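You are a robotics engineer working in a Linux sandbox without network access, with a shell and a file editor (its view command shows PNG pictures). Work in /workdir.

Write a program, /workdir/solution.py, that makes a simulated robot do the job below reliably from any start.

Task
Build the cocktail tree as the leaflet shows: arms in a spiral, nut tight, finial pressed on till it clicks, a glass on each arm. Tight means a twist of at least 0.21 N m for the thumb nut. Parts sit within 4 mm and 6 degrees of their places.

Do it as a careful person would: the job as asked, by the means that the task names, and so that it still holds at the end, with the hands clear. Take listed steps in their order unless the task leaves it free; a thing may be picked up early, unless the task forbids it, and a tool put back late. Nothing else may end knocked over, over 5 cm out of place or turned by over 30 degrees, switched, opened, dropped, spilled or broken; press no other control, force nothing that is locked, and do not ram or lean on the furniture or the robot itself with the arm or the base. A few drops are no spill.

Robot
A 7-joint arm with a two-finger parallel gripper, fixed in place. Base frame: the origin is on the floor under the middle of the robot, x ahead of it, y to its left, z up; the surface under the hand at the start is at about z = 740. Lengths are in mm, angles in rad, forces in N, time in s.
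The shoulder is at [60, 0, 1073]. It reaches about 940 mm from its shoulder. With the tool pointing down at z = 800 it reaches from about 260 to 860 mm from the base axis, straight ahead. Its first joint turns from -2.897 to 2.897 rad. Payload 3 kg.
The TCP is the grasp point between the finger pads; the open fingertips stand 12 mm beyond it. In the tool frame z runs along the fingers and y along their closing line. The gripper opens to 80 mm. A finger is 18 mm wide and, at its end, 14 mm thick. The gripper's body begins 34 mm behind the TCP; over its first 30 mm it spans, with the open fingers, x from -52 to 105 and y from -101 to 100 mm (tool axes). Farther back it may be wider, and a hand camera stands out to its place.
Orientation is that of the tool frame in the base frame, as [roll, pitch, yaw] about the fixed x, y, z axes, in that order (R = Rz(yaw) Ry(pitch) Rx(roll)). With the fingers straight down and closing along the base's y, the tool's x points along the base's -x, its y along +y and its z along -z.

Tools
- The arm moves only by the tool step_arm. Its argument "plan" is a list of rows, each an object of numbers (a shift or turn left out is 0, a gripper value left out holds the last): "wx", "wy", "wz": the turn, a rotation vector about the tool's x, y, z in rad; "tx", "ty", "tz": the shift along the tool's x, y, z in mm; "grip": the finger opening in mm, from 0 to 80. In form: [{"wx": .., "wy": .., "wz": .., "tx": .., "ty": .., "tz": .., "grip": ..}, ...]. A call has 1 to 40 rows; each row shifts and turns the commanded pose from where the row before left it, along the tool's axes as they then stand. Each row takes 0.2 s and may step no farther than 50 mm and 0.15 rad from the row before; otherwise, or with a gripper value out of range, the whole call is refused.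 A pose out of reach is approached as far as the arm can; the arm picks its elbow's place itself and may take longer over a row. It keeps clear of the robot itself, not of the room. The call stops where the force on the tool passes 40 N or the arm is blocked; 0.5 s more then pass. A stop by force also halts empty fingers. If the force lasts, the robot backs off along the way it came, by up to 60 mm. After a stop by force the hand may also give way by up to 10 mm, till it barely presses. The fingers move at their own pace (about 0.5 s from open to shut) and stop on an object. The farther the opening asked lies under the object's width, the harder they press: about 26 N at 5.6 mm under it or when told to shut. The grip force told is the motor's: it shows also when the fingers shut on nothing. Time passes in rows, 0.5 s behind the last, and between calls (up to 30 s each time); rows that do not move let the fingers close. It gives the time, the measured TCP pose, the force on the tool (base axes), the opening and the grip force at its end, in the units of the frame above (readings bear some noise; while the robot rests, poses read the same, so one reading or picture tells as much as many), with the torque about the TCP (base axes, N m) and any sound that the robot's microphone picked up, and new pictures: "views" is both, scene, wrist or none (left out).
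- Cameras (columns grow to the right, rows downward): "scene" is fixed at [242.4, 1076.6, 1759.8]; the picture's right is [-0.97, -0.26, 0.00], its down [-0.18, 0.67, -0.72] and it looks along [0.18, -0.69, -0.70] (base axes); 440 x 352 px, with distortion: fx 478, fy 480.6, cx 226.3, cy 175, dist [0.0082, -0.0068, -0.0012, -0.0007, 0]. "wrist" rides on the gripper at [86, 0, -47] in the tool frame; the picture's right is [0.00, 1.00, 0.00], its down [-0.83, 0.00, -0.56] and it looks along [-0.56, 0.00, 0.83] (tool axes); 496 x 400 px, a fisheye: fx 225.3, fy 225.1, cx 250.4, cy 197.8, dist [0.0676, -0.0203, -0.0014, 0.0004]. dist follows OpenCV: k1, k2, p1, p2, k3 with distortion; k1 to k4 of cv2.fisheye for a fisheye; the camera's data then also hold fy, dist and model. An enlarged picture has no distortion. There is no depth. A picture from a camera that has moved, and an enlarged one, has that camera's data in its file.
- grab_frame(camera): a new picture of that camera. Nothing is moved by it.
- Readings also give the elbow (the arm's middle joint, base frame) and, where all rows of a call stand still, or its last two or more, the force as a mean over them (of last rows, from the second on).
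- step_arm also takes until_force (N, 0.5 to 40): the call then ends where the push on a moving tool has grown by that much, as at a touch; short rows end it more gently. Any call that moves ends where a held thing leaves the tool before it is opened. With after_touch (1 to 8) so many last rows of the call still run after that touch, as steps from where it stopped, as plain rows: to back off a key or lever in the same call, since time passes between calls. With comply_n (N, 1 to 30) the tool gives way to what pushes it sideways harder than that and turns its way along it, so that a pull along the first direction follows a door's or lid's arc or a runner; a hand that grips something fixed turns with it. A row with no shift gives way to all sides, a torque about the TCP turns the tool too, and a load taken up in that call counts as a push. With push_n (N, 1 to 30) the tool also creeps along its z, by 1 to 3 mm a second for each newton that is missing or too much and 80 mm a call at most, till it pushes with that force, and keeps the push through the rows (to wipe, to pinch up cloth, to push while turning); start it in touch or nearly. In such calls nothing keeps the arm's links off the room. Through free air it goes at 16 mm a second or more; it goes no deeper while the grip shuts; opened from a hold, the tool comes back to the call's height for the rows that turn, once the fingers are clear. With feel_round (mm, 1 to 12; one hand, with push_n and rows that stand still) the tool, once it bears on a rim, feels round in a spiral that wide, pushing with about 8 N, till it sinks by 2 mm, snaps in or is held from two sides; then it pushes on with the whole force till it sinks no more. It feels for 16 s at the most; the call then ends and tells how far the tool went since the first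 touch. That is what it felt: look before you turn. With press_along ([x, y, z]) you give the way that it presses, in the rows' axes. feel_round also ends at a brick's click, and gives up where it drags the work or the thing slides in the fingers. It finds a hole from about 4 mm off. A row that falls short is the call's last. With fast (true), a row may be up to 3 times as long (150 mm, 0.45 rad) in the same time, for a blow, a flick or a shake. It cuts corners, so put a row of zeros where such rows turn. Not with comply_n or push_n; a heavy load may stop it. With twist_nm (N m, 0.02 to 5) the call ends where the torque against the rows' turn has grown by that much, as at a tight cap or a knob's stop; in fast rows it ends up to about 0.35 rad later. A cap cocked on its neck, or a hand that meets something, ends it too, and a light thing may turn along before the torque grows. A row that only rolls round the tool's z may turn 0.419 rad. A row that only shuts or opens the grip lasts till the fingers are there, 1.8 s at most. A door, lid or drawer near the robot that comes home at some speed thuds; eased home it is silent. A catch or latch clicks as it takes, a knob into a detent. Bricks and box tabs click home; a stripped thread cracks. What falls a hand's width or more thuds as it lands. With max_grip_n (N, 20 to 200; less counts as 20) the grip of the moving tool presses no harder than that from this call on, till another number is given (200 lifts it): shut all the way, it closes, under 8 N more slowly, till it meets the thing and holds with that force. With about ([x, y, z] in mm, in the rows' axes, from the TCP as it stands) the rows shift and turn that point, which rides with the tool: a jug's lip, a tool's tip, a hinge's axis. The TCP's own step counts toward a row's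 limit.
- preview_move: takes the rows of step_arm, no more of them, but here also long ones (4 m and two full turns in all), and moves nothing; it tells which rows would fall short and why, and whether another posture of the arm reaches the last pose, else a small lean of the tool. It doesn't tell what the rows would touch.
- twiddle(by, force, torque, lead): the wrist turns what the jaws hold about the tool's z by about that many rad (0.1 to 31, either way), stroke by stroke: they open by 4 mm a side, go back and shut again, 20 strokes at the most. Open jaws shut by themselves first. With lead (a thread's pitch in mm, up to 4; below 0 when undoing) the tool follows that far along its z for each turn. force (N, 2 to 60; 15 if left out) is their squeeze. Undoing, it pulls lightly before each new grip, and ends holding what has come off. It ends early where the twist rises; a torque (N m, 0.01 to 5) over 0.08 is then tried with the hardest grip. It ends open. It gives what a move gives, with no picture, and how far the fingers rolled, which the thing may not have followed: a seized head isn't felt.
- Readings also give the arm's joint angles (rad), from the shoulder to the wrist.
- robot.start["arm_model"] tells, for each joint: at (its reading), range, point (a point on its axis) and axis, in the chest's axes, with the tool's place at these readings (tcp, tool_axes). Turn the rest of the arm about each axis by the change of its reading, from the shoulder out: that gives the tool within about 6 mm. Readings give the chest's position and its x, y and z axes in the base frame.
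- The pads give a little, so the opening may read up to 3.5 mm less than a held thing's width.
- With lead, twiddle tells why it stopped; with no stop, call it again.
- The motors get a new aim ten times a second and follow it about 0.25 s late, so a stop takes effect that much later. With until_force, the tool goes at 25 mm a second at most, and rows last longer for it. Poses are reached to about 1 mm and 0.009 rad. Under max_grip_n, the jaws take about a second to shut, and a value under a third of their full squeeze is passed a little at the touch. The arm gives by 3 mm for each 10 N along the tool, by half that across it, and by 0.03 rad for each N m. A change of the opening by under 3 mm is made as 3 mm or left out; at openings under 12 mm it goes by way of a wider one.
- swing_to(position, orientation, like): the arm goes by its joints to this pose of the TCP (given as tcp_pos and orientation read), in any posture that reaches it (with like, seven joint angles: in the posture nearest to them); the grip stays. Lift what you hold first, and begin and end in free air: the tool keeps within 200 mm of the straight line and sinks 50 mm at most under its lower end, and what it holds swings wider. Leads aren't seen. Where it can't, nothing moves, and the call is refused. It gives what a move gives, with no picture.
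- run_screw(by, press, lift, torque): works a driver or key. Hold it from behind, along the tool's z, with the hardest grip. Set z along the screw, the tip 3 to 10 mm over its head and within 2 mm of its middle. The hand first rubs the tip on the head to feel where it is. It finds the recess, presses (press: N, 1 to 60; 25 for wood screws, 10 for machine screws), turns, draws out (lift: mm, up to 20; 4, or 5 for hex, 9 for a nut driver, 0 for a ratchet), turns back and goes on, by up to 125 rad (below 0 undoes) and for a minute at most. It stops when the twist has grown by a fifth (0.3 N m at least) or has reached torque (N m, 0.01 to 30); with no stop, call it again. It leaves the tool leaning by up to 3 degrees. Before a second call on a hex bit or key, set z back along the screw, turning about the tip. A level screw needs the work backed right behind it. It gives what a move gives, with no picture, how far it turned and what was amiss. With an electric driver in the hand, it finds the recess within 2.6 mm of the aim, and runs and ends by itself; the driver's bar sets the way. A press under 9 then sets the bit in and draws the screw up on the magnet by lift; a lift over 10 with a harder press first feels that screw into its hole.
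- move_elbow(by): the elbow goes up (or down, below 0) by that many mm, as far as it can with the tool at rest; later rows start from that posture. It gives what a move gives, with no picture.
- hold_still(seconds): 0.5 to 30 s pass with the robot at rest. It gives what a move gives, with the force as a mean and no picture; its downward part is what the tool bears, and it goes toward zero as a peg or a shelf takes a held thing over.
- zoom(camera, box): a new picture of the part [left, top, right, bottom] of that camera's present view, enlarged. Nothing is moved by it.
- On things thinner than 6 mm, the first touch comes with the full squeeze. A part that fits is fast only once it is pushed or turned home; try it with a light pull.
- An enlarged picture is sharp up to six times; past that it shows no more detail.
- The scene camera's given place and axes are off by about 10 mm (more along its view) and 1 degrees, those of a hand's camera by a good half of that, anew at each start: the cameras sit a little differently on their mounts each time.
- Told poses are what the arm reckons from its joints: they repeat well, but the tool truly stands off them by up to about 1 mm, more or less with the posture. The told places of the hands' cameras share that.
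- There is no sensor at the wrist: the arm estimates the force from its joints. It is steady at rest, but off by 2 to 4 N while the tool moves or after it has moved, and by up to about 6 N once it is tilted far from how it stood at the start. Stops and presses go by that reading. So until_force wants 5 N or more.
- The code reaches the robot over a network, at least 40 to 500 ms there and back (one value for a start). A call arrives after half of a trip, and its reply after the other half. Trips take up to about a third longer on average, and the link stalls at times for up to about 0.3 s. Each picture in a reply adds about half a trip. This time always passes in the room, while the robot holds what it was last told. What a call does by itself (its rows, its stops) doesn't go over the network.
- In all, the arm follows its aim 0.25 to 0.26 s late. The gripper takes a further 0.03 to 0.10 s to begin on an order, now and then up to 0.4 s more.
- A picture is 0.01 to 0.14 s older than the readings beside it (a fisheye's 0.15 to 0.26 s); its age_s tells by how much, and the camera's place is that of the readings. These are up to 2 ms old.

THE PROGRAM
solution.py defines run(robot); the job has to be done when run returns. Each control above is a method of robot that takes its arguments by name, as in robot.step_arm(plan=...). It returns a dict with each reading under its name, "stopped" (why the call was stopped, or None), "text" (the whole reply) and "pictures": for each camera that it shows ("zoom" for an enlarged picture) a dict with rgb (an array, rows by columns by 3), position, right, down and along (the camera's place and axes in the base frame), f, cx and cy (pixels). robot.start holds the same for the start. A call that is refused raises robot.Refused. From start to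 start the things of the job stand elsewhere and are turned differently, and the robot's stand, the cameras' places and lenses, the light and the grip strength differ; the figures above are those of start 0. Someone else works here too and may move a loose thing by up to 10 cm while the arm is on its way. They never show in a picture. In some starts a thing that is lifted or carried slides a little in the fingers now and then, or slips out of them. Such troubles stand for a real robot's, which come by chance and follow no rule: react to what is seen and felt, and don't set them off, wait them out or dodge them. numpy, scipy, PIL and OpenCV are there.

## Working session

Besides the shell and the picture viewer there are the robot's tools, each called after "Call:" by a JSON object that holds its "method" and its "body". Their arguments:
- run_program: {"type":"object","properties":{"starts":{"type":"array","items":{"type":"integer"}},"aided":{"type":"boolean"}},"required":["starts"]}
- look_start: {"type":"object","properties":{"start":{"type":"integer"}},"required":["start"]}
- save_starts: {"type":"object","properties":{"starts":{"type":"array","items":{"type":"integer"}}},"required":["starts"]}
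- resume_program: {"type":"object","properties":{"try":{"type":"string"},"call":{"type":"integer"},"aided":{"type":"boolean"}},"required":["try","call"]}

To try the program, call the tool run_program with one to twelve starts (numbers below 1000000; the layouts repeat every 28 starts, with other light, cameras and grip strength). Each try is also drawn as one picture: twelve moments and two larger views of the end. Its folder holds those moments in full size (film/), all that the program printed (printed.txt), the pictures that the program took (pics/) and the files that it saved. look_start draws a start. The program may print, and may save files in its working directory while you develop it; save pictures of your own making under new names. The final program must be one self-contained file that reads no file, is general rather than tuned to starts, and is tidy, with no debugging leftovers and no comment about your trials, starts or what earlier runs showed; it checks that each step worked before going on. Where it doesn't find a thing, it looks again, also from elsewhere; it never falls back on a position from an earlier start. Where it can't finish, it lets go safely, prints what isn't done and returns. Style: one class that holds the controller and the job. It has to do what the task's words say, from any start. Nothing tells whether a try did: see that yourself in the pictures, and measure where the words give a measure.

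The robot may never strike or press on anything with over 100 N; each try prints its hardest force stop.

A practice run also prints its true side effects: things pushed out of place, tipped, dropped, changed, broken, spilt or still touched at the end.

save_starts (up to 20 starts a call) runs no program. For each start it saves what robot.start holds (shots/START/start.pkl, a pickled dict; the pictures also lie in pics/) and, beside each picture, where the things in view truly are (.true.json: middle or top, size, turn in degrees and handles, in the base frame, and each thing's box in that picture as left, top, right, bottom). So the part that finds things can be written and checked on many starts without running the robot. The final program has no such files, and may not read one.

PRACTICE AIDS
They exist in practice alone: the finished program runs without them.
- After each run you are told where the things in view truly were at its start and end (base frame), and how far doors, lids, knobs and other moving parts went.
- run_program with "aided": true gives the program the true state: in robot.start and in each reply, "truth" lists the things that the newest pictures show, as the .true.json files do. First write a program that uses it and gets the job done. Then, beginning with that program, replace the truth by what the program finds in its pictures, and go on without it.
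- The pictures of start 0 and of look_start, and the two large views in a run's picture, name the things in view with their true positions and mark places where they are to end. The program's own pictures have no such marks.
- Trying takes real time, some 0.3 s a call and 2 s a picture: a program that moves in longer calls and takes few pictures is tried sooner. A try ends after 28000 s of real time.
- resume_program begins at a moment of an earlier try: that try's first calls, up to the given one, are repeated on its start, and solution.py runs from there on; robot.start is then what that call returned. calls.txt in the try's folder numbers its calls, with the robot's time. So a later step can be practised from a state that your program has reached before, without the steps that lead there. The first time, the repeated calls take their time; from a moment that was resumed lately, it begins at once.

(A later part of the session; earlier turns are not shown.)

```bash
cd /workdir; cat src/a_geom.py; cat src/d_room.py
```

```text
"""Builds the cocktail tree with the hand camera as the only eye.

Lengths are in mm and angles in rad, in the base frame. A hand pose is a TCP
position, a yaw (the way the hand camera faces) and a tilt (above 0 the
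fingers lean that way, below 0 they lean towards the camera).
"""
from itertools import product
from types import SimpleNamespace as Record

import cv2
import numpy as np
from scipy import ndimage
from scipy.optimize import least_squares
from scipy.spatial.transform import Rotation

PI = np.pi
UP = np.array([0.0, 0.0, 1.0])
LEVEL = np.eye(3)
ALL_ROUND = np.arange(24) * PI / 12
SHOULDER = np.array([60.0, 0.0, 1073.0])
UPPER_ARM, FOREARM, FOREARM_KINK, WRIST_BACK, WRIST_ASIDE = 326.6, 392.8, 0.212, 210.0, 88.0
TABLE = 740.0
LEAFLET_TOP, LEAFLET_LEAN = 275.0, 0.42
CAMERA_PLACE = np.array([85.8, 0.0, -47.05])
CAMERA_AXES = np.array([[0, 1, 0], [-0.82705, 0, -0.56213], [-0.56213, 0, 0.82705]]).T

# The kit. Heights on the tree are given above the table.
FOOT_RADIUS, FOOT_EDGE, COLLAR_TOP = 65.0, 12.0, 30.0
POLE_FLATS, HEX_TOP, STUD_FOOT, STUD_TOP, STUD_RADIUS = 12.0, 166.5, 171.0, 200.0, 4.0
ARM_HEIGHT, ARM_SPAN, BAR_HALF = 12.0, 90.0, 3.8
HUB_RADIUS, HUB_FLATS, CUP_RADIUS, CUP_BORE, CUP_FLOOR = 13.2, 12.5, 22.95, 20.9, 2.5
SPACER_HEIGHT, SPACER_RADIUS, SPACER_BORE = 14.0, 11.9, 7.5
NUT_HEIGHT, NUT_RADIUS, NUT_BORE, BOSS_HEIGHT, BOSS_RADIUS = 14.0, 15.2, 4.3, 4.0, 11.1
BALL_RADIUS, NECK_RADIUS, NECK_TOP, NECK_END = 15.9, 9.5, 14.5, 22.3
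GLASS_HEIGHT, GLASS_RADIUS, GLASS_BORE, GLASS_BASE = 56.0, 23.5, 20.5, 17.5
GLASS_BAND = ((22.85, 47.0), (23.5, 53.2))
TIERS, THREAD_PITCH, NUT_TIGHT, NUT_TORQUE, FINIAL_HOME = 6, 1.25, 0.21, 0.33, 213.9
BULK = {"arm": (CUP_RADIUS, ARM_HEIGHT), "spacer": (SPACER_RADIUS, SPACER_HEIGHT), "nut": (NUT_RADIUS, NUT_HEIGHT),
        "finial": (24.0, 40.0), "glass": (GLASS_RADIUS, GLASS_HEIGHT)}
# Parts that lie, by kind and by the quarter turns that would right them: the angle from upright, the point of
# their axis by which they are taken, that point's height above the table, and the hand's yaws and tilts for it.
LYING = {("finial", 0): Record(tip=1.27, along=0.0, height=BALL_RADIUS),
         ("glass", 1): Record(tip=1.46, along=44.0, height=22.3, yaws=[PI], tilts=(-0.9,)),
         ("spacer", 1): Record(tip=PI / 2, along=7.0, height=SPACER_RADIUS, yaws=[PI], tilts=(-0.7, -0.55)),
         ("nut", 1): Record(tip=PI / 2, along=9.0, height=14.7, yaws=[PI], tilts=(-0.9, -0.75)),
         ("nut", 2): Record(tip=PI, along=9.0, height=5.0, yaws=ALL_ROUND[::2], tilts=(-0.9,))}
STEPS = ([(kind, tier) for tier in range(TIERS) for kind in ("arm", "spacer")][:-1]
         + [("nut", TIERS - 1), ("finial", TIERS - 1)] + [("glass", tier) for tier in range(TIERS)])

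# How parts are held: the jaws' opening, the part's width, the TCP's height above the table,
# the yaws from the part's own direction and the tilts at which it is taken for the tree,
# and the range of tilts at which the hand can set it on the tree.
GRIPS = {
    "arm": Record(opening=30, width=7.5, height=15.0, yaws=[PI], tilts=(0.175, 0.26), leans=(0.08, 0.55)),
    "spacer": Record(opening=45, width=23.0, height=13.5, yaws=ALL_ROUND,
                     tilts=(0.0, 0.15, -0.15, 0.3, -0.3, -0.45), leans=(-0.6, 0.55)),
    "nut": Record(opening=50, width=29.0, height=17.0, yaws=ALL_ROUND[::2],
                  tilts=(0.0, 0.15, -0.15, 0.3, -0.3), leans=(-0.4, 0.4)),
    "finial": Record(opening=54, width=31.0, height=BALL_RADIUS, yaws=[PI],
                     tilts=(-0.6, -0.45, -0.75), leans=(0.2, 1.0)),
    "glass": Record(opening=68, width=45.5, height=46.0, yaws=ALL_ROUND, tilts=(0.38, 0.5, 0.22), leans=(0.0, 0.75))}
SPARE_TILTS = (0.0, 0.15, -0.15, 0.3, -0.3, 0.38, -0.5, -0.65, -0.8, -0.9)
ARM_GRIP, HUB_GRIP, EMPTY_GAP, ATTEMPTS = 56.0, 26.0, 3.5, 14
FOLDED, STRETCHED, LEAST_CLEARANCE, BY_THE_TREE = 287.0, 706.0, 6.0, 170.0

# Seeing: the least score of a spotted part, the least share of a found outline, and the
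# places (along, across, facing) about the foot from which the table is looked over.
LEAST_SCORE, WOOD_WARMTH = 0.35, 0.29
LEAST_SHARE = {"arm": 0.55, "spacer": 0.5, "nut": 0.66, "finial": 0.6, "glass": 0.56}
LOOKOUTS = ((-40, 130, 1.57), (-40, -130, -1.57), (60, 400, 1.57), (60, -400, -1.57), (230, 330, 0.6),
            (200, -330, -0.6), (-150, 330, 0.0), (-150, -330, 0.0), (-130, 0, 0.0), (100, 0, 3.0))


# ---------------------------------------------------------------- geometry

def heading(angle):
    """The level unit vector at an angle, or an array of them."""
    return np.stack([np.cos(angle), np.sin(angle), np.zeros_like(angle, float)], axis=-1)


def bearing(vector):
    return np.arctan2(vector[1], vector[0])


def unit(vector):
    return vector / np.linalg.norm(vector)


def wrap(angle, period=2 * PI):
    return (angle + period / 2) % period - period / 2


def at_height(point, z):
    return np.array([point[0], point[1], z], float)


def apart(a, b):
    """The level distance between points."""
    return np.linalg.norm(np.asarray(a)[..., :2] - np.asarray(b)[..., :2], axis=-1)


def turn(rotvec):
    return Rotation.from_rotvec(rotvec).as_matrix()


def workable(yaw, position):
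    """The same yaw, within the turn that the wrist can make at a position."""
    middle = bearing(position - SHOULDER) + PI / 4
    return middle + wrap(yaw - middle)


def hand_axes(yaw, tilt):
    return turn(yaw * UP) @ turn([0, -tilt, 0]) @ np.diag([-1.0, 1.0, -1.0])


def read_axes(reply):
    return Rotation.from_euler("xyz", reply["orientation"]).as_matrix()


# ------------------------------------------------------------------ camera

def picture_axes(picture):
    return Rotation.from_matrix(np.column_stack([picture[k] for k in ("right", "down", "along")])).as_matrix()


def fisheye_radius(angle, k):
    square = angle * angle
    return angle * (1 + square * (k[0] + square * (k[1] + square * (k[2] + square * k[3]))))


def project(view, points):
    """The pixels at which base-frame points show."""
    local = (points - view.eye) @ view.axes
    if view.dist is None:
        scale = 1 / np.maximum(local[..., 2], 1e-3)
    else:
        off = np.maximum(np.hypot(local[..., 0], local[..., 1]), 1e-9)
        scale = fisheye_radius(np.minimum(np.arctan2(off, local[..., 2]), 1.5), view.dist) / off
    return local[..., :2] * scale[..., None] * view.focus + view.centre


def sample(image, pixels):
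    """Image values at an array of pixels; NaN outside of the picture."""
    flat = pixels.reshape(-1, 2).astype(np.float32)
    count = len(flat)
    flat = np.concatenate([flat, np.zeros((-count % 1024, 2), np.float32)]).reshape(-1, 1024, 2)
    values = cv2.remap(image, flat, None, cv2.INTER_LINEAR, borderMode=cv2.BORDER_CONSTANT, borderValue=[np.nan] * 4)
    return values.reshape(-1, *image.shape[2:])[:count].reshape(pixels.shape[:-1] + image.shape[2:])


def behind_hand(view, points, slack=3.0):
    """Which points the fingers or the hand's body hide from the camera."""
    eye = (view.eye - view.tcp) @ view.tool
    ray = (points - view.eye) @ view.tool
    ray = np.where(np.abs(ray) < 1e-6, 1e-6, ray)
    half = view.gap / 2
    boxes = [([-22, -101, -100], [22, 101, -34])]
    for side in (-1, 1):
        for inner, outer, back, tip in ((0, 14, -8, 12), (10, 27, -34, -8)):
            across = sorted((side * (half + inner), side * (half + outer)))
            boxes.append(([-9, across[0], back], [9, across[1], tip]))
    hidden = np.zeros(points.shape[:-1], bool)
    for low, high in boxes:
        a, b = (np.array(low) - slack - eye) / ray, (np.array(high) + slack - eye) / ray
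        enter, leave = np.minimum(a, b).max(-1), np.maximum(a, b).min(-1)
        hidden |= (enter < leave) & (enter > 0) & (enter < 1)
    return hidden


def tints(rgb):
    """Redness and blueness against green, and brightness, all logarithmic."""
    level = np.log(rgb + 6.0)
    return np.stack([level[..., 0] - level[..., 1], level[..., 2] - level[..., 1], level[..., 1]], axis=-1)


def table_tint(rgb):
    tint = tints(cv2.blur(rgb.astype(np.float32), (5, 5))).reshape(-1, 3)
    greenness = -np.maximum(tint[:, 0], tint[:, 1])
    return np.median(tint[greenness > 0.6 * np.percentile(greenness, 97)], axis=0)




# --------------------------------------------------------------- clearance
# A body is a cloud of balls in the tool frame, as rows of x, y, z and radius.

def block(low, high, pitch=14.0):
    ticks = [np.linspace(a, b, int(np.ceil(abs(b - a) / pitch)) + 1) for a, b in zip(low, high)]
    points = np.stack(np.meshgrid(*ticks), axis=-1).reshape(-1, 3)
    points = points[np.any((points == low) | (points == high), axis=1)]
    return np.column_stack([points, np.zeros(len(points))])


HAND = np.vstack([block((-22, -101, -70), (22, 101, -34)), block((-32, -101, -105), (32, 101, -75), 18),
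                  block((-52, -17, -85), (-28, 17, -48)), block((65, -18, -65), (105, 18, -34)),
                  [[35, 0, -55, 10], [50, 0, -52, 10], [0, 0, -130, 46], [0, 0, -165, 46], [0, 0, -215, 50],
                   [0, 0, -250, 48], [-44, -44, -133, 30]]])
# Along the forearm from the wrist, to its left, and radius.
FOREARM_BALLS = np.array([[0, -15, 52], [0, 40, 52], [0, 88, 52], [60, 75, 42],
                          [120, 60, 42], [190, 10, 55], [270, 0, 60]])


def fingers(opening):
    half = opening / 2
    return np.array([[x, side * (half + out), z, 0] for x in (-9, 0, 9) for side in (-1, 1)
                     for out, z in ((0, 12), (14, 12), (16, -4), (27, -20))])


def forearm(position, axes, swivel):
    """Balls round the wrist and forearm with the elbow swung aside by an angle, and the wrist's span."""
    tool = axes[:, 2]
    flange = position - WRIST_BACK * tool
    elbow = SHOULDER + 300 * UP
    for _ in range(3):
        inward = unit(elbow - flange - tool * (tool @ (elbow - flange)))
        wrist = flange + WRIST_ASIDE * inward
        span = np.linalg.norm(wrist - SHOULDER)
        out, left = (wrist - SHOULDER) / span, heading(bearing(wrist - SHOULDER) + PI / 2)
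        cosine = np.clip((span ** 2 + UPPER_ARM ** 2 - FOREARM ** 2) / (2 * span * UPPER_ARM), -1, 1)
        raised = np.cos(swivel) * np.cross(out, left) + np.sin(swivel) * left
        elbow = SHOULDER + UPPER_ARM * (cosine * out + np.sqrt(1 - cosine ** 2) * raised)
    frame = np.array([unit(elbow - wrist), np.cross(tool, inward)])
    return np.column_stack([wrist + FOREARM_BALLS[:, :2] @ frame, FOREARM_BALLS[:, 2]]), span


def wrist_bend(position, axes):
    """The angle by which the hand hangs down from the line of the forearm."""
    flange = position - WRIST_BACK * axes[:, 2] - SHOULDER
    out = heading(bearing(flange))
    lean = np.arctan2(axes[:, 2] @ out, -axes[2, 2])
    wrist = flange - WRIST_ASIDE * (np.cos(lean) * out + np.sin(lean) * UP)
    span = np.linalg.norm(wrist)
    cosine = np.clip((span ** 2 + FOREARM ** 2 - UPPER_ARM ** 2) / (2 * span * FOREARM), -1, 1)
    return PI - lean - np.arccos(wrist[2] / span) - np.arccos(cosine) - FOREARM_KINK


def rims_of(kind):
    """Points round both ends of a part, in the frame of its outline."""
    radius, height = BULK[kind]
    ends = {"arm": [(HUB_RADIUS, 0), (CUP_RADIUS, 0, ARM_SPAN)],
            "glass": [(GLASS_BASE, 0), (GLASS_RADIUS, GLASS_HEIGHT)],
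            "finial": [(BALL_RADIUS, 0), (NECK_RADIUS, -NECK_END)]}.get(kind, [(radius, 0), (radius, height)])
    return np.vstack([ring(*end, count=12)[:, :3] for end in ends])


def placed(balls, position, axes):
    return np.column_stack([position + balls[:, :3] @ axes.T, balls[:, 3]])


def room_gaps(room, balls):
    """How far each ball is from the walls and the leaflet."""
    local = (balls[:, :3] - room.origin) @ room.axes
    gaps = np.full(len(balls), 1000.0)
    for normal, edge in room.walls:
        gaps = np.minimum(gaps, edge - local @ normal)
    if room.leaflet is not None:
        front, right, left = room.leaflet
        x, y, z = local.T
        before = (front - x) * np.cos(LEAFLET_LEAN) + z * np.sin(LEAFLET_LEAN)
        gaps = np.minimum(gaps, np.max([before, right - y, y - left, z - LEAFLET_TOP], axis=0))
    return gaps - balls[:, 3]


def column_gaps(columns, balls, beneath=False):
    """How far each ball is from the nearest of the columns; the space beneath them may count as free."""
    aside = apart(balls[:, None], columns) - columns[:, 2]
    above = balls[:, None, 2] - columns[:, 3]
    if beneath:
        above = np.maximum(above, columns[:, 4] - balls[:, None, 2])
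    gaps = np.where((aside > 0) & (above > 0), np.hypot(aside, above), np.maximum(aside, above))
    return gaps.min(1) - balls[:, 3]


def clear_lift(columns, balls, margin=22.0):
    """How far the balls must rise to pass over the columns, and over a glass anywhere."""
    near = apart(balls[:, None], columns) < columns[:, 2] + balls[:, None, 3] + margin
    tops = np.where(near, columns[:, 3], 0).max(1).clip(TABLE + GLASS_HEIGHT)
    return np.max(tops + margin + balls[:, 3] - balls[:, 2])


def fingertip_height(tilt):
    """The TCP's height above a surface that the fingertips just clear."""
    return 1.5 + 12 * np.cos(tilt) + 9 * abs(np.sin(tilt))


def grip_place(part, along, yaw, tilt):
    """Where the TCP goes to take a part from the table, at a distance along it from its place."""
    lying = LYING.get((part.kind, part.tipped))
    height = max(lying.height + 3 if part.tipped else GRIPS[part.kind].height, fingertip_height(tilt))
    above = max(0.0, height - (lying.height if part.tipped else BULK[part.kind][1] - 5)) * (part.kind != "arm")
    back = 50.0 if vague(part) else np.clip(above * np.tan(tilt), -4, 4)
    return part.place + along * heading(part.angle) - back * heading(yaw) + height * UP


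def cup_of(arm):
    return arm.place + ARM_SPAN * heading(arm.angle)


def hook_place(cup, yaw, tilt):
    """Where the TCP goes for the shut fingertips to stand in an arm's cup."""
    return cup - 12 * np.sin(tilt) * heading(yaw) + (3.5 + fingertip_height(tilt)) * UP


def vague(part):
    """Whether it is not yet known which way a part lies; the hand then stops short of it, for a look."""
    return (part.kind, part.tipped) in LYING and not part.exact


def holds_of(part, spare):
    """The ways to take a part, each with the distance along it, the opening (0 hooks its cup), yaws and tilts."""
    grip = GRIPS[part.kind]
    if not spare and not vague(part):
        angles = LYING[part.kind, part.tipped] if part.tipped else grip
        return [(ARM_GRIP * (part.kind == "arm"), grip.opening, angles.yaws, angles.tilts)]
    if part.kind == "arm":
        return [(ARM_SPAN, 0, ALL_ROUND, SPARE_TILTS), (HUB_GRIP, grip.opening, [0, PI], SPARE_TILTS)]
    if part.kind == "glass" and part.tipped and part.exact:
        return [(16.0, 80, ALL_ROUND, SPARE_TILTS)]
    return [(0.0, grip.opening + 6 * (spare and part.kind == "finial"), ALL_ROUND, SPARE_TILTS)]
```

```bash
cd /workdir; cat src/b_fit.py
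```

```text
# ---------------------------------------------------------------- outlines
# An outline gives the edges of a part that an eye sees, as rows of a point and
# the edge's direction there. All is in the part's frame: z up from its foot.

def ring(radius, z, x=0.0, count=48):
    angle = np.arange(count) * 2 * PI / count
    return np.hstack([radius * heading(angle) + [x, 0, z], heading(angle + PI / 2)])


def line(a, b, count):
    a, b = np.array(a, float), np.array(b, float)
    points = a + (b - a) * ((np.arange(count) + 0.5) / count)[:, None]
    return np.hstack([points, np.tile((b - a) / np.linalg.norm(b - a), (count, 1))])


def polygon(radius, z, sides, first, count):
    corners = radius * heading(first + np.arange(sides + 1) * 2 * PI / sides) + z * UP
    return np.vstack([line(a, b, count) for a, b in zip(corners, corners[1:])])


def facing(edges, eye):
    """For the points of a ring or polygon, whether the wall there faces the eye."""
    return np.sum(np.cross(edges[:, 3:], UP) * (eye - edges[:, :3]), axis=1) > 0


def flanks(profile, eye, count, x=0.0):
    """The two side silhouettes of a turned shape, given as (radius, z) pairs."""
    eye = eye - [x, 0, 0]
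    edges = [np.zeros((0, 6))]
    for (r0, z0), (r1, z1) in zip(profile, profile[1:]):
        cosine = (r0 + (r1 - r0) / (z1 - z0) * (eye[2] - z0)) / max(np.hypot(eye[0], eye[1]), 1e-6)
        if abs(cosine) < 0.95:
            for side in (-1, 1):
                out = heading(bearing(eye) + side * np.arccos(cosine))
                edges.append(line(r0 * out + [x, 0, z0], r1 * out + [x, 0, z1], count))
    return np.vstack(edges)


def drum(radius, height, eye, x=0.0, count=40):
    """The outer edges, a little rounded, of an upright cylinder."""
    top, bottom = ring(radius, height - 0.25, x, count), ring(radius, 0.25, x, count)
    return np.vstack([top[facing(top, eye) | (eye[2] > height)], bottom[facing(bottom, eye) | (eye[2] < 0)],
                      flanks([(radius, 0), (radius, height)], eye, 4, x)])


def foot_outline(eye):
    rim = ring(FOOT_RADIUS, FOOT_EDGE, count=90)
    return rim[~facing(rim, eye)]


def stud_outline(eye, bare=22.0):
    shoulder = ring(STUD_RADIUS, STUD_TOP - 2.5, count=24)
    steep = eye[2] - STUD_TOP > 2.5 * np.hypot(eye[0], eye[1])
    return np.vstack([ring(STUD_RADIUS - 1, STUD_TOP, count=20), shoulder[~facing(shoulder, eye) & steep],
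                      flanks([(STUD_RADIUS, STUD_TOP - bare), (STUD_RADIUS, STUD_TOP - 2.5)], eye, 12)])


def pole_outline(eye):
    """The stud and, about it, the top of the pole's hexagon."""
    edges = polygon(POLE_FLATS / np.sqrt(3), HEX_TOP, 6, PI / 6, 8)
    stud = np.linspace(STUD_FOOT, STUD_TOP - 2.5, 15)[:, None, None] * UP
    sight = eye - edges[:, :3]
    crossing = edges[:, :3] + sight * ((stud[..., 2] - HEX_TOP) / sight[:, 2])[..., None]
    return np.vstack([stud_outline(eye), edges[(apart(crossing, stud) > STUD_RADIUS + 0.15).all(0)]])


def arm_outline(eye):
    ends = np.vstack([drum(HUB_RADIUS, ARM_HEIGHT, eye, count=28), drum(CUP_RADIUS, ARM_HEIGHT, eye, ARM_SPAN, 52)])
    at_bar = (np.abs(ends[:, 1]) < BAR_HALF + 1) & (ends[:, 0] > 0) & (ends[:, 0] < ARM_SPAN)
    bar = [(-BAR_HALF, ARM_HEIGHT), (BAR_HALF, ARM_HEIGHT)] + [(np.sign(eye[1]) * BAR_HALF, 0)] * int(abs(eye[1]) > 20)
    return np.vstack([ends[~at_bar], ring(CUP_BORE, ARM_HEIGHT - 0.25, ARM_SPAN, 36),
                      polygon(HUB_FLATS / np.sqrt(3), ARM_HEIGHT, 6, PI / 6, 4),
                      *[line((HUB_RADIUS + 1, y, z), (ARM_SPAN - CUP_RADIUS - 1, y, z), 10) for y, z in bar]])


def cup_outline(eye):
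    return np.vstack([drum(CUP_RADIUS, ARM_HEIGHT, eye), ring(CUP_BORE, ARM_HEIGHT - 0.25)])


def spacer_outline(eye):
    bores = [ring(SPACER_BORE, SPACER_HEIGHT - 0.3, count=20)] * int(eye[2] > 2 * SPACER_HEIGHT)
    return np.vstack([drum(SPACER_RADIUS, SPACER_HEIGHT, eye), *bores])


def nut_outline(eye):
    """The boss under the nut shows only to an eye that is aside of the axis, and not far above."""
    top, bottom = (polygon(NUT_RADIUS, z, 12, PI / 12, 4) for z in (NUT_HEIGHT, BOSS_HEIGHT))
    rise = np.arctan2(eye[2] - NUT_HEIGHT / 2, np.hypot(eye[0], eye[1]))
    boss, root = ring(BOSS_RADIUS, 0.0, count=30), ring(BOSS_RADIUS, BOSS_HEIGHT, count=30)
    shoulders = [flanks([(radius, low), (radius, high)], eye, count) for radius, low, high, count in (
        (NUT_RADIUS - 0.2, BOSS_HEIGHT, NUT_HEIGHT, 8), (BOSS_RADIUS, 0, BOSS_HEIGHT, 3))]
    return np.vstack([top[facing(top, eye) | (rise > 0.1)], bottom[facing(bottom, eye) | (rise < -0.1)],
                      *[ring(NUT_BORE, NUT_HEIGHT * (rise > 0), count=20)] * int(abs(rise) > 0.25),
                      boss[facing(boss, eye) & (-1.35 < rise < 0.6)], root[facing(root, eye) & (-1.35 < rise < -0.25)],
                      *shoulders * int(abs(rise) < 0.5)])


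def glass_outline(eye):
    """The far side of a glass shows only to an eye that looks in at its mouth."""
    rim, base = ring(GLASS_RADIUS, GLASS_HEIGHT), ring(GLASS_BASE, 1.0, count=30)
    inside = eye[2] - GLASS_HEIGHT > 0.2 * np.hypot(eye[0], eye[1])
    near = facing(ring(*GLASS_BAND[0]), eye)
    far = ~facing(ring(GLASS_BASE, GLASS_BAND[0][1]), eye) & inside
    return np.vstack([rim[near | inside], ring(GLASS_BORE, GLASS_HEIGHT)[near & inside], base[facing(base, eye)],
                      *[ring(*edge)[near | far] for edge in GLASS_BAND],
                      flanks([(GLASS_BASE, 0), (GLASS_RADIUS, GLASS_HEIGHT)], eye, 10 if inside else 16)])


def ball_outline(eye):
    near = BALL_RADIUS / np.linalg.norm(eye)
    across = np.linalg.svd(eye[None])[2][1:]
    circle = ring(BALL_RADIUS * np.sqrt(1 - near ** 2), 0)
    return np.hstack([circle[:, :2] @ across + eye * near ** 2, circle[:, 3:5] @ across])


def finial_outline(eye):
    """The finial's frame has its origin in the ball's middle, and the neck below it."""
    ball = ball_outline(eye)
    end = ring(NECK_RADIUS, -NECK_END, count=32)
    neck = np.vstack([end[facing(end, eye) | (eye[2] < -NECK_END)],
                      flanks([(NECK_RADIUS, -NECK_END), (NECK_RADIUS, -NECK_TOP)], eye, 7)])
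    sight = neck[:, :3] - eye
    length = np.linalg.norm(sight, axis=1)
    in_line = np.linalg.norm(np.cross(sight, eye), axis=1) < (BALL_RADIUS + 0.3) * length
    hidden = in_line & (length > np.linalg.norm(eye))
    return np.vstack([ball[ball[:, 2] > 2 - NECK_TOP], neck[~hidden]])


OUTLINES = {"arm": arm_outline, "spacer": spacer_outline, "nut": nut_outline,
            "finial": finial_outline, "glass": glass_outline}


# ------------------------------------------------------------ edge fitting

def posed(origin, axes, change):
    """A pose shifted along and turned about its own axes by six numbers, or by rows of six."""
    change = np.asarray(change, float)
    return origin + change[..., :3] @ axes.T, axes @ turn(change[..., 3:])


def mounted(view, mount):
    """The view with the camera off its told place by the six numbers of mount."""
    eye, axes = posed(*view.told, mount)
    return Record(**{**vars(view), "eye": eye, "axes": axes})


def seen_edges(view, outline, origin, axes):
    edges = outline((view.eye - origin) @ axes)
    return edges[~behind_hand(view, origin + edges[:, :3] @ axes.T, 0.0)]


def edge_pixels(view, edges, origin, axes):
    """Pixels and normals in the picture of edges at a pose, or at a stack of poses."""
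    axes = np.swapaxes(axes, -1, -2)
    points = origin[..., None, :] + edges[:, :3] @ axes
    pixels = project(view, points)
    along = project(view, points + 0.1 * edges[:, 3:] @ axes) - pixels
    along /= np.linalg.norm(along, axis=-1, keepdims=True) + 1e-9
    return pixels, along[..., ::-1] * [1, -1]


def pixels_per_mm(view, point):
    return np.linalg.norm(np.diff(project(view, np.array([point, point + view.axes[:, 0]])), axis=0))


def edge_scores(view, edges, origins, axes, blur):
    """How well the edges lie on contrast at each of many poses, from 0 to 1."""
    sigma = max(1.0, blur * pixels_per_mm(view, origins[0] + axes[0] @ edges[:, :3].mean(0)))
    tone = cv2.GaussianBlur(view.tone, (0, 0), sigma)
    pixels, normals = edge_pixels(view, edges, origins, axes)
    steps = [sample(cv2.Sobel(tone, cv2.CV_32F, *order) * (sigma / 3), pixels) for order in ((1, 0), (0, 1))]
    across = np.linalg.norm(steps[0] * normals[..., :1] + steps[1] * normals[..., 1:], axis=-1)
    along = np.linalg.norm(steps[0] * normals[..., 1:] - steps[1] * normals[..., :1], axis=-1)
    return np.nan_to_num((across - along).clip(0) / (across + 0.8)).mean(-1)


def nearest_contrast(view, pixels, normals, reach):
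    """Along each normal, the offset in pixels and the strength of the likeliest edge."""
    steps = np.arange(-np.ceil(reach) - 2, np.ceil(reach) + 3)
    tone = sample(view.tone, pixels[:, None] + steps[:, None] * normals[:, None])
    slope = np.nan_to_num(np.linalg.norm(tone[:, 2:] - tone[:, :-2], axis=-1))
    left, middle, right = slope[:, :-2], slope[:, 1:-1], slope[:, 2:]
    merit = np.sqrt(middle) * ((middle >= left) & (middle > right)) * np.exp(-0.5 * (steps[2:-2] / reach) ** 2)
    rows, best = np.arange(len(pixels)), merit.argmax(1)
    left, middle, right = left[rows, best], middle[rows, best], right[rows, best]
    shift = 0.5 * (right - left) / np.maximum(2 * middle - left - right, 1e-6)
    return steps[2:-2][best] + shift.clip(-0.5, 0.5), middle * (merit[rows, best] > 0)


def fit_edges(scene, start, spread, reaches):
    """Fits numbers so that outlines lie on edges in pictures.

    scene(numbers) lists (view, outline, origin, axes). The numbers are expected within
    spread of 0, and edges are sought within each of the reaches in turn. Gives the
    numbers and, for each item of the scene, the share of its outline that was found.
    """
    numbers, spread = np.array(start, float), np.array(spread, float)
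    for reach in reaches:
        items = scene(numbers)
        nudged = [scene(numbers + 1e-3 * row) for row in np.diag(spread)]
        slopes, misses, weights, scales = [], [], [], []
        for i, (view, outline, origin, axes) in enumerate(items):
            edges = seen_edges(view, outline, origin, axes)
            if len(edges) < 4:
                return numbers, np.zeros(len(items))
            scale = pixels_per_mm(view, origin + axes @ edges[:, :3].mean(0))
            pixels, normals = edge_pixels(view, edges, origin, axes)
            offset, strength = nearest_contrast(view, pixels, normals, max(reach * scale, 2.0))
            moved = [project(n[i][0], n[i][2] + edges[:, :3] @ n[i][3].T) - pixels for n in nudged]
            slopes.append(np.column_stack([np.sum(m * normals, axis=1) for m in moved]) * 1e3 / scale)
            misses.append(offset / scale)
            weights.append(strength ** 2 / (strength ** 2 + 0.09))
            scales.append(np.full(len(edges), max(reach / 3, 0.6 / scale)))
        bounds = np.cumsum([len(m) for m in misses])[:-1]
        slopes, misses, weights, scales = map(np.concatenate, (slopes, misses, weights, scales))
        step = np.zeros(len(numbers))
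        for width in (3, 2, 1, 1):
            weight = weights / (1 + ((misses - slopes @ step) / (width * scales)) ** 2) / (3 * scales) ** 2
            normal = slopes.T @ (slopes * weight[:, None]) + np.eye(len(numbers))
            step = np.linalg.solve(normal, slopes.T @ (weight * misses) - numbers / spread)
        numbers = numbers + step * spread
    found = weights * (np.abs(misses - slopes @ step) < 2 * scales)
    return numbers, np.array([part.mean() for part in np.split(found, bounds)])


def locate(views, outline, origin, axes, ranges, step=1.0, lever=25.0):
    """Finds a part near a pose: a grid search, then a fit.

    ranges tells how far the part may be shifted along and turned about its own axes; those
    below a step are only fitted. Gives its origin, its axes and the share of edges found.
    """
    ranges = np.array(ranges, float)
    counts = np.floor(ranges / np.repeat([step, step / lever], 3)).astype(int)
    grid = np.stack(np.meshgrid(*[np.linspace(-r, r, 2 * n + 1) if n else [0.0]
                                  for r, n in zip(ranges, counts)], indexing="ij"), axis=-1).reshape(-1, 6)
    scores = np.zeros(len(grid))
    for view in views:
        edges = seen_edges(view, outline, origin, axes)
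        if len(edges) < 4:
            return Record(origin=origin, axes=axes, share=0.0)
        scores += edge_scores(view, edges, *posed(origin, axes, grid), 0.5 * step)
    fits = []
    for _ in range(3):
        start = grid[scores.argmax()]
        change, shares = fit_edges(lambda c: [(v, outline, *posed(origin, axes, c)) for v in views], start,
                                   np.maximum(ranges, 1e-5), [1.2 * step, 0.8 * step, 0.6, 0.45, 0.45])
        fits.append((shares.mean(), change))
        scores[np.abs((grid - start) * np.repeat([1, lever], 3)).max(1) < 1.6 * step] = -1
        if scores.max() <= 0:
            break
    share, change = max(fits, key=lambda fit: fit[0])
    origin, axes = posed(origin, axes, change)
    return Record(origin=origin, axes=axes, share=share)


def frame_of(part):
    """The origin and axes of a part's outline; one that lies has its foot towards its angle."""
    lying = LYING.get((part.kind, part.tipped))
    if lying is None:
        return part.place, turn(part.angle * UP)
    axes = turn(part.angle * UP) @ turn([0, -lying.tip, 0])
    return part.place + lying.height * UP - lying.along * axes[:, 2], axes


def locate_on_end(view, part, tipped):
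    """Fits a part that stands upright or upside down near its known place."""
    spin, lever = {"arm": (0.12, 60), "nut": (0.27, 15)}.get(part.kind, (0, 25))
    origin, axes = frame_of(new_part(part.kind, part.place, part.angle, tipped=tipped))
    fit = locate([view], OUTLINES[part.kind], origin, axes, [10, 10, 0.5, 0, 0, spin], 1.6, lever)
    return Record(place=at_height(fit.origin, TABLE), angle=bearing(fit.axes[:, 0]), tipped=tipped, share=fit.share)


def locate_on_side(view, kind, place, slack):
    """Fits a part on its side, turned any way, within slack of a place."""
    step, tipped = max(1.0, slack / 7), int(kind != "finial")
    along = LYING[kind, tipped].along
    origins = []
    for angle in ALL_ROUND:
        origin, axes = frame_of(new_part(kind, place, angle, tipped=tipped))
        shifts = np.mgrid[-slack:slack + 0.1:step, -slack:slack + 0.1:step, :1].reshape(3, -1).T
        edges = seen_edges(view, OUTLINES[kind], origin, axes)
        if len(edges) >= 4:
            scores = edge_scores(view, edges, origin + shifts, np.tile(axes, (len(shifts), 1, 1)), 0.5 * step)
            origins.append((scores.max(), origin + shifts[scores.argmax()], axes))
    ranges = [0.4, step, step, 0.2, 0.04, 0]
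    fits = [locate([view], OUTLINES[kind], origin, axes, ranges, 1.0, 18 + along)
            for _, origin, axes in sorted(origins, key=lambda item: -item[0])[:8]]
    fit = max(fits, key=lambda fit: fit.share, default=Record(origin=place, axes=LEVEL, share=0.0))
    return Record(place=at_height(fit.origin + along * fit.axes[:, 2], TABLE), angle=bearing(-fit.axes[:, 2]),
                  tipped=tipped, share=fit.share)


def locate_part(view, part):
    """Fits the outline of a loose part near its known place, whichever way up it is."""
    if part.kind == "finial":
        ball = locate([view], ball_outline, frame_of(part)[0], LEVEL, [12, 12, 0.5, 0, 0, 0], 1.5)
        return locate_on_side(view, "finial", at_height(ball.origin, TABLE), 0.0)
    fits = [locate_on_end(view, part, tipped) for tipped in ((0, 2) if part.kind == "nut" else (0,))]
    if part.kind != "arm" and (part.tipped or max(fit.share for fit in fits) <= 0.68):
        fits.append(locate_on_side(view, part.kind, part.place, BULK[part.kind][0]))
    return max(fits, key=lambda fit: fit.share + 0.05 * (fit.tipped == part.tipped and not vague(part)))


def fit_mount(views, foot):
    """The camera's offset on its mount and the foot's place, from pictures of the bare foot.

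    Also gives how many of the pictures agree with both.
    """
    sightings = []
    for view in views:
        rim = locate([view], foot_outline, foot, LEVEL, [28, 28, 16, 0, 0, 0], 4.0)
        if rim.share > 0.5:
            stud = locate([view], stud_outline, rim.origin, LEVEL, [5, 5, 3, 0, 0, 0])
            points = np.array([rim.origin + FOOT_EDGE * UP, stud.origin + STUD_TOP * UP])
            sightings.append((view, (points - view.eye) @ view.axes))

    def misses(numbers):
        place, rows = at_height(numbers[6:], TABLE), []
        for view, (rim, stud) in sightings:
            eye, axes = posed(*view.told, numbers[:6])
            to_stud = np.cross(axes @ stud, place + STUD_TOP * UP - eye) / np.linalg.norm(stud)
            rows.append(np.r_[eye + axes @ rim - place - FOOT_EDGE * UP, 1.5 * to_stud] / 0.7)
        return np.reshape(rows, (-1, 6))

    spread = np.repeat([10.0, 0.01], 3)
    numbers = least_squares(lambda n: np.r_[misses(n).ravel(), n[:6] / spread], np.r_[np.zeros(6), foot[:2]],
                            loss="soft_l1", x_scale=np.r_[spread, 10, 10]).x
    return numbers[:6], at_height(numbers[6:], TABLE), int(np.sum(np.abs(misses(numbers)).max(1, initial=0) < 3))
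```

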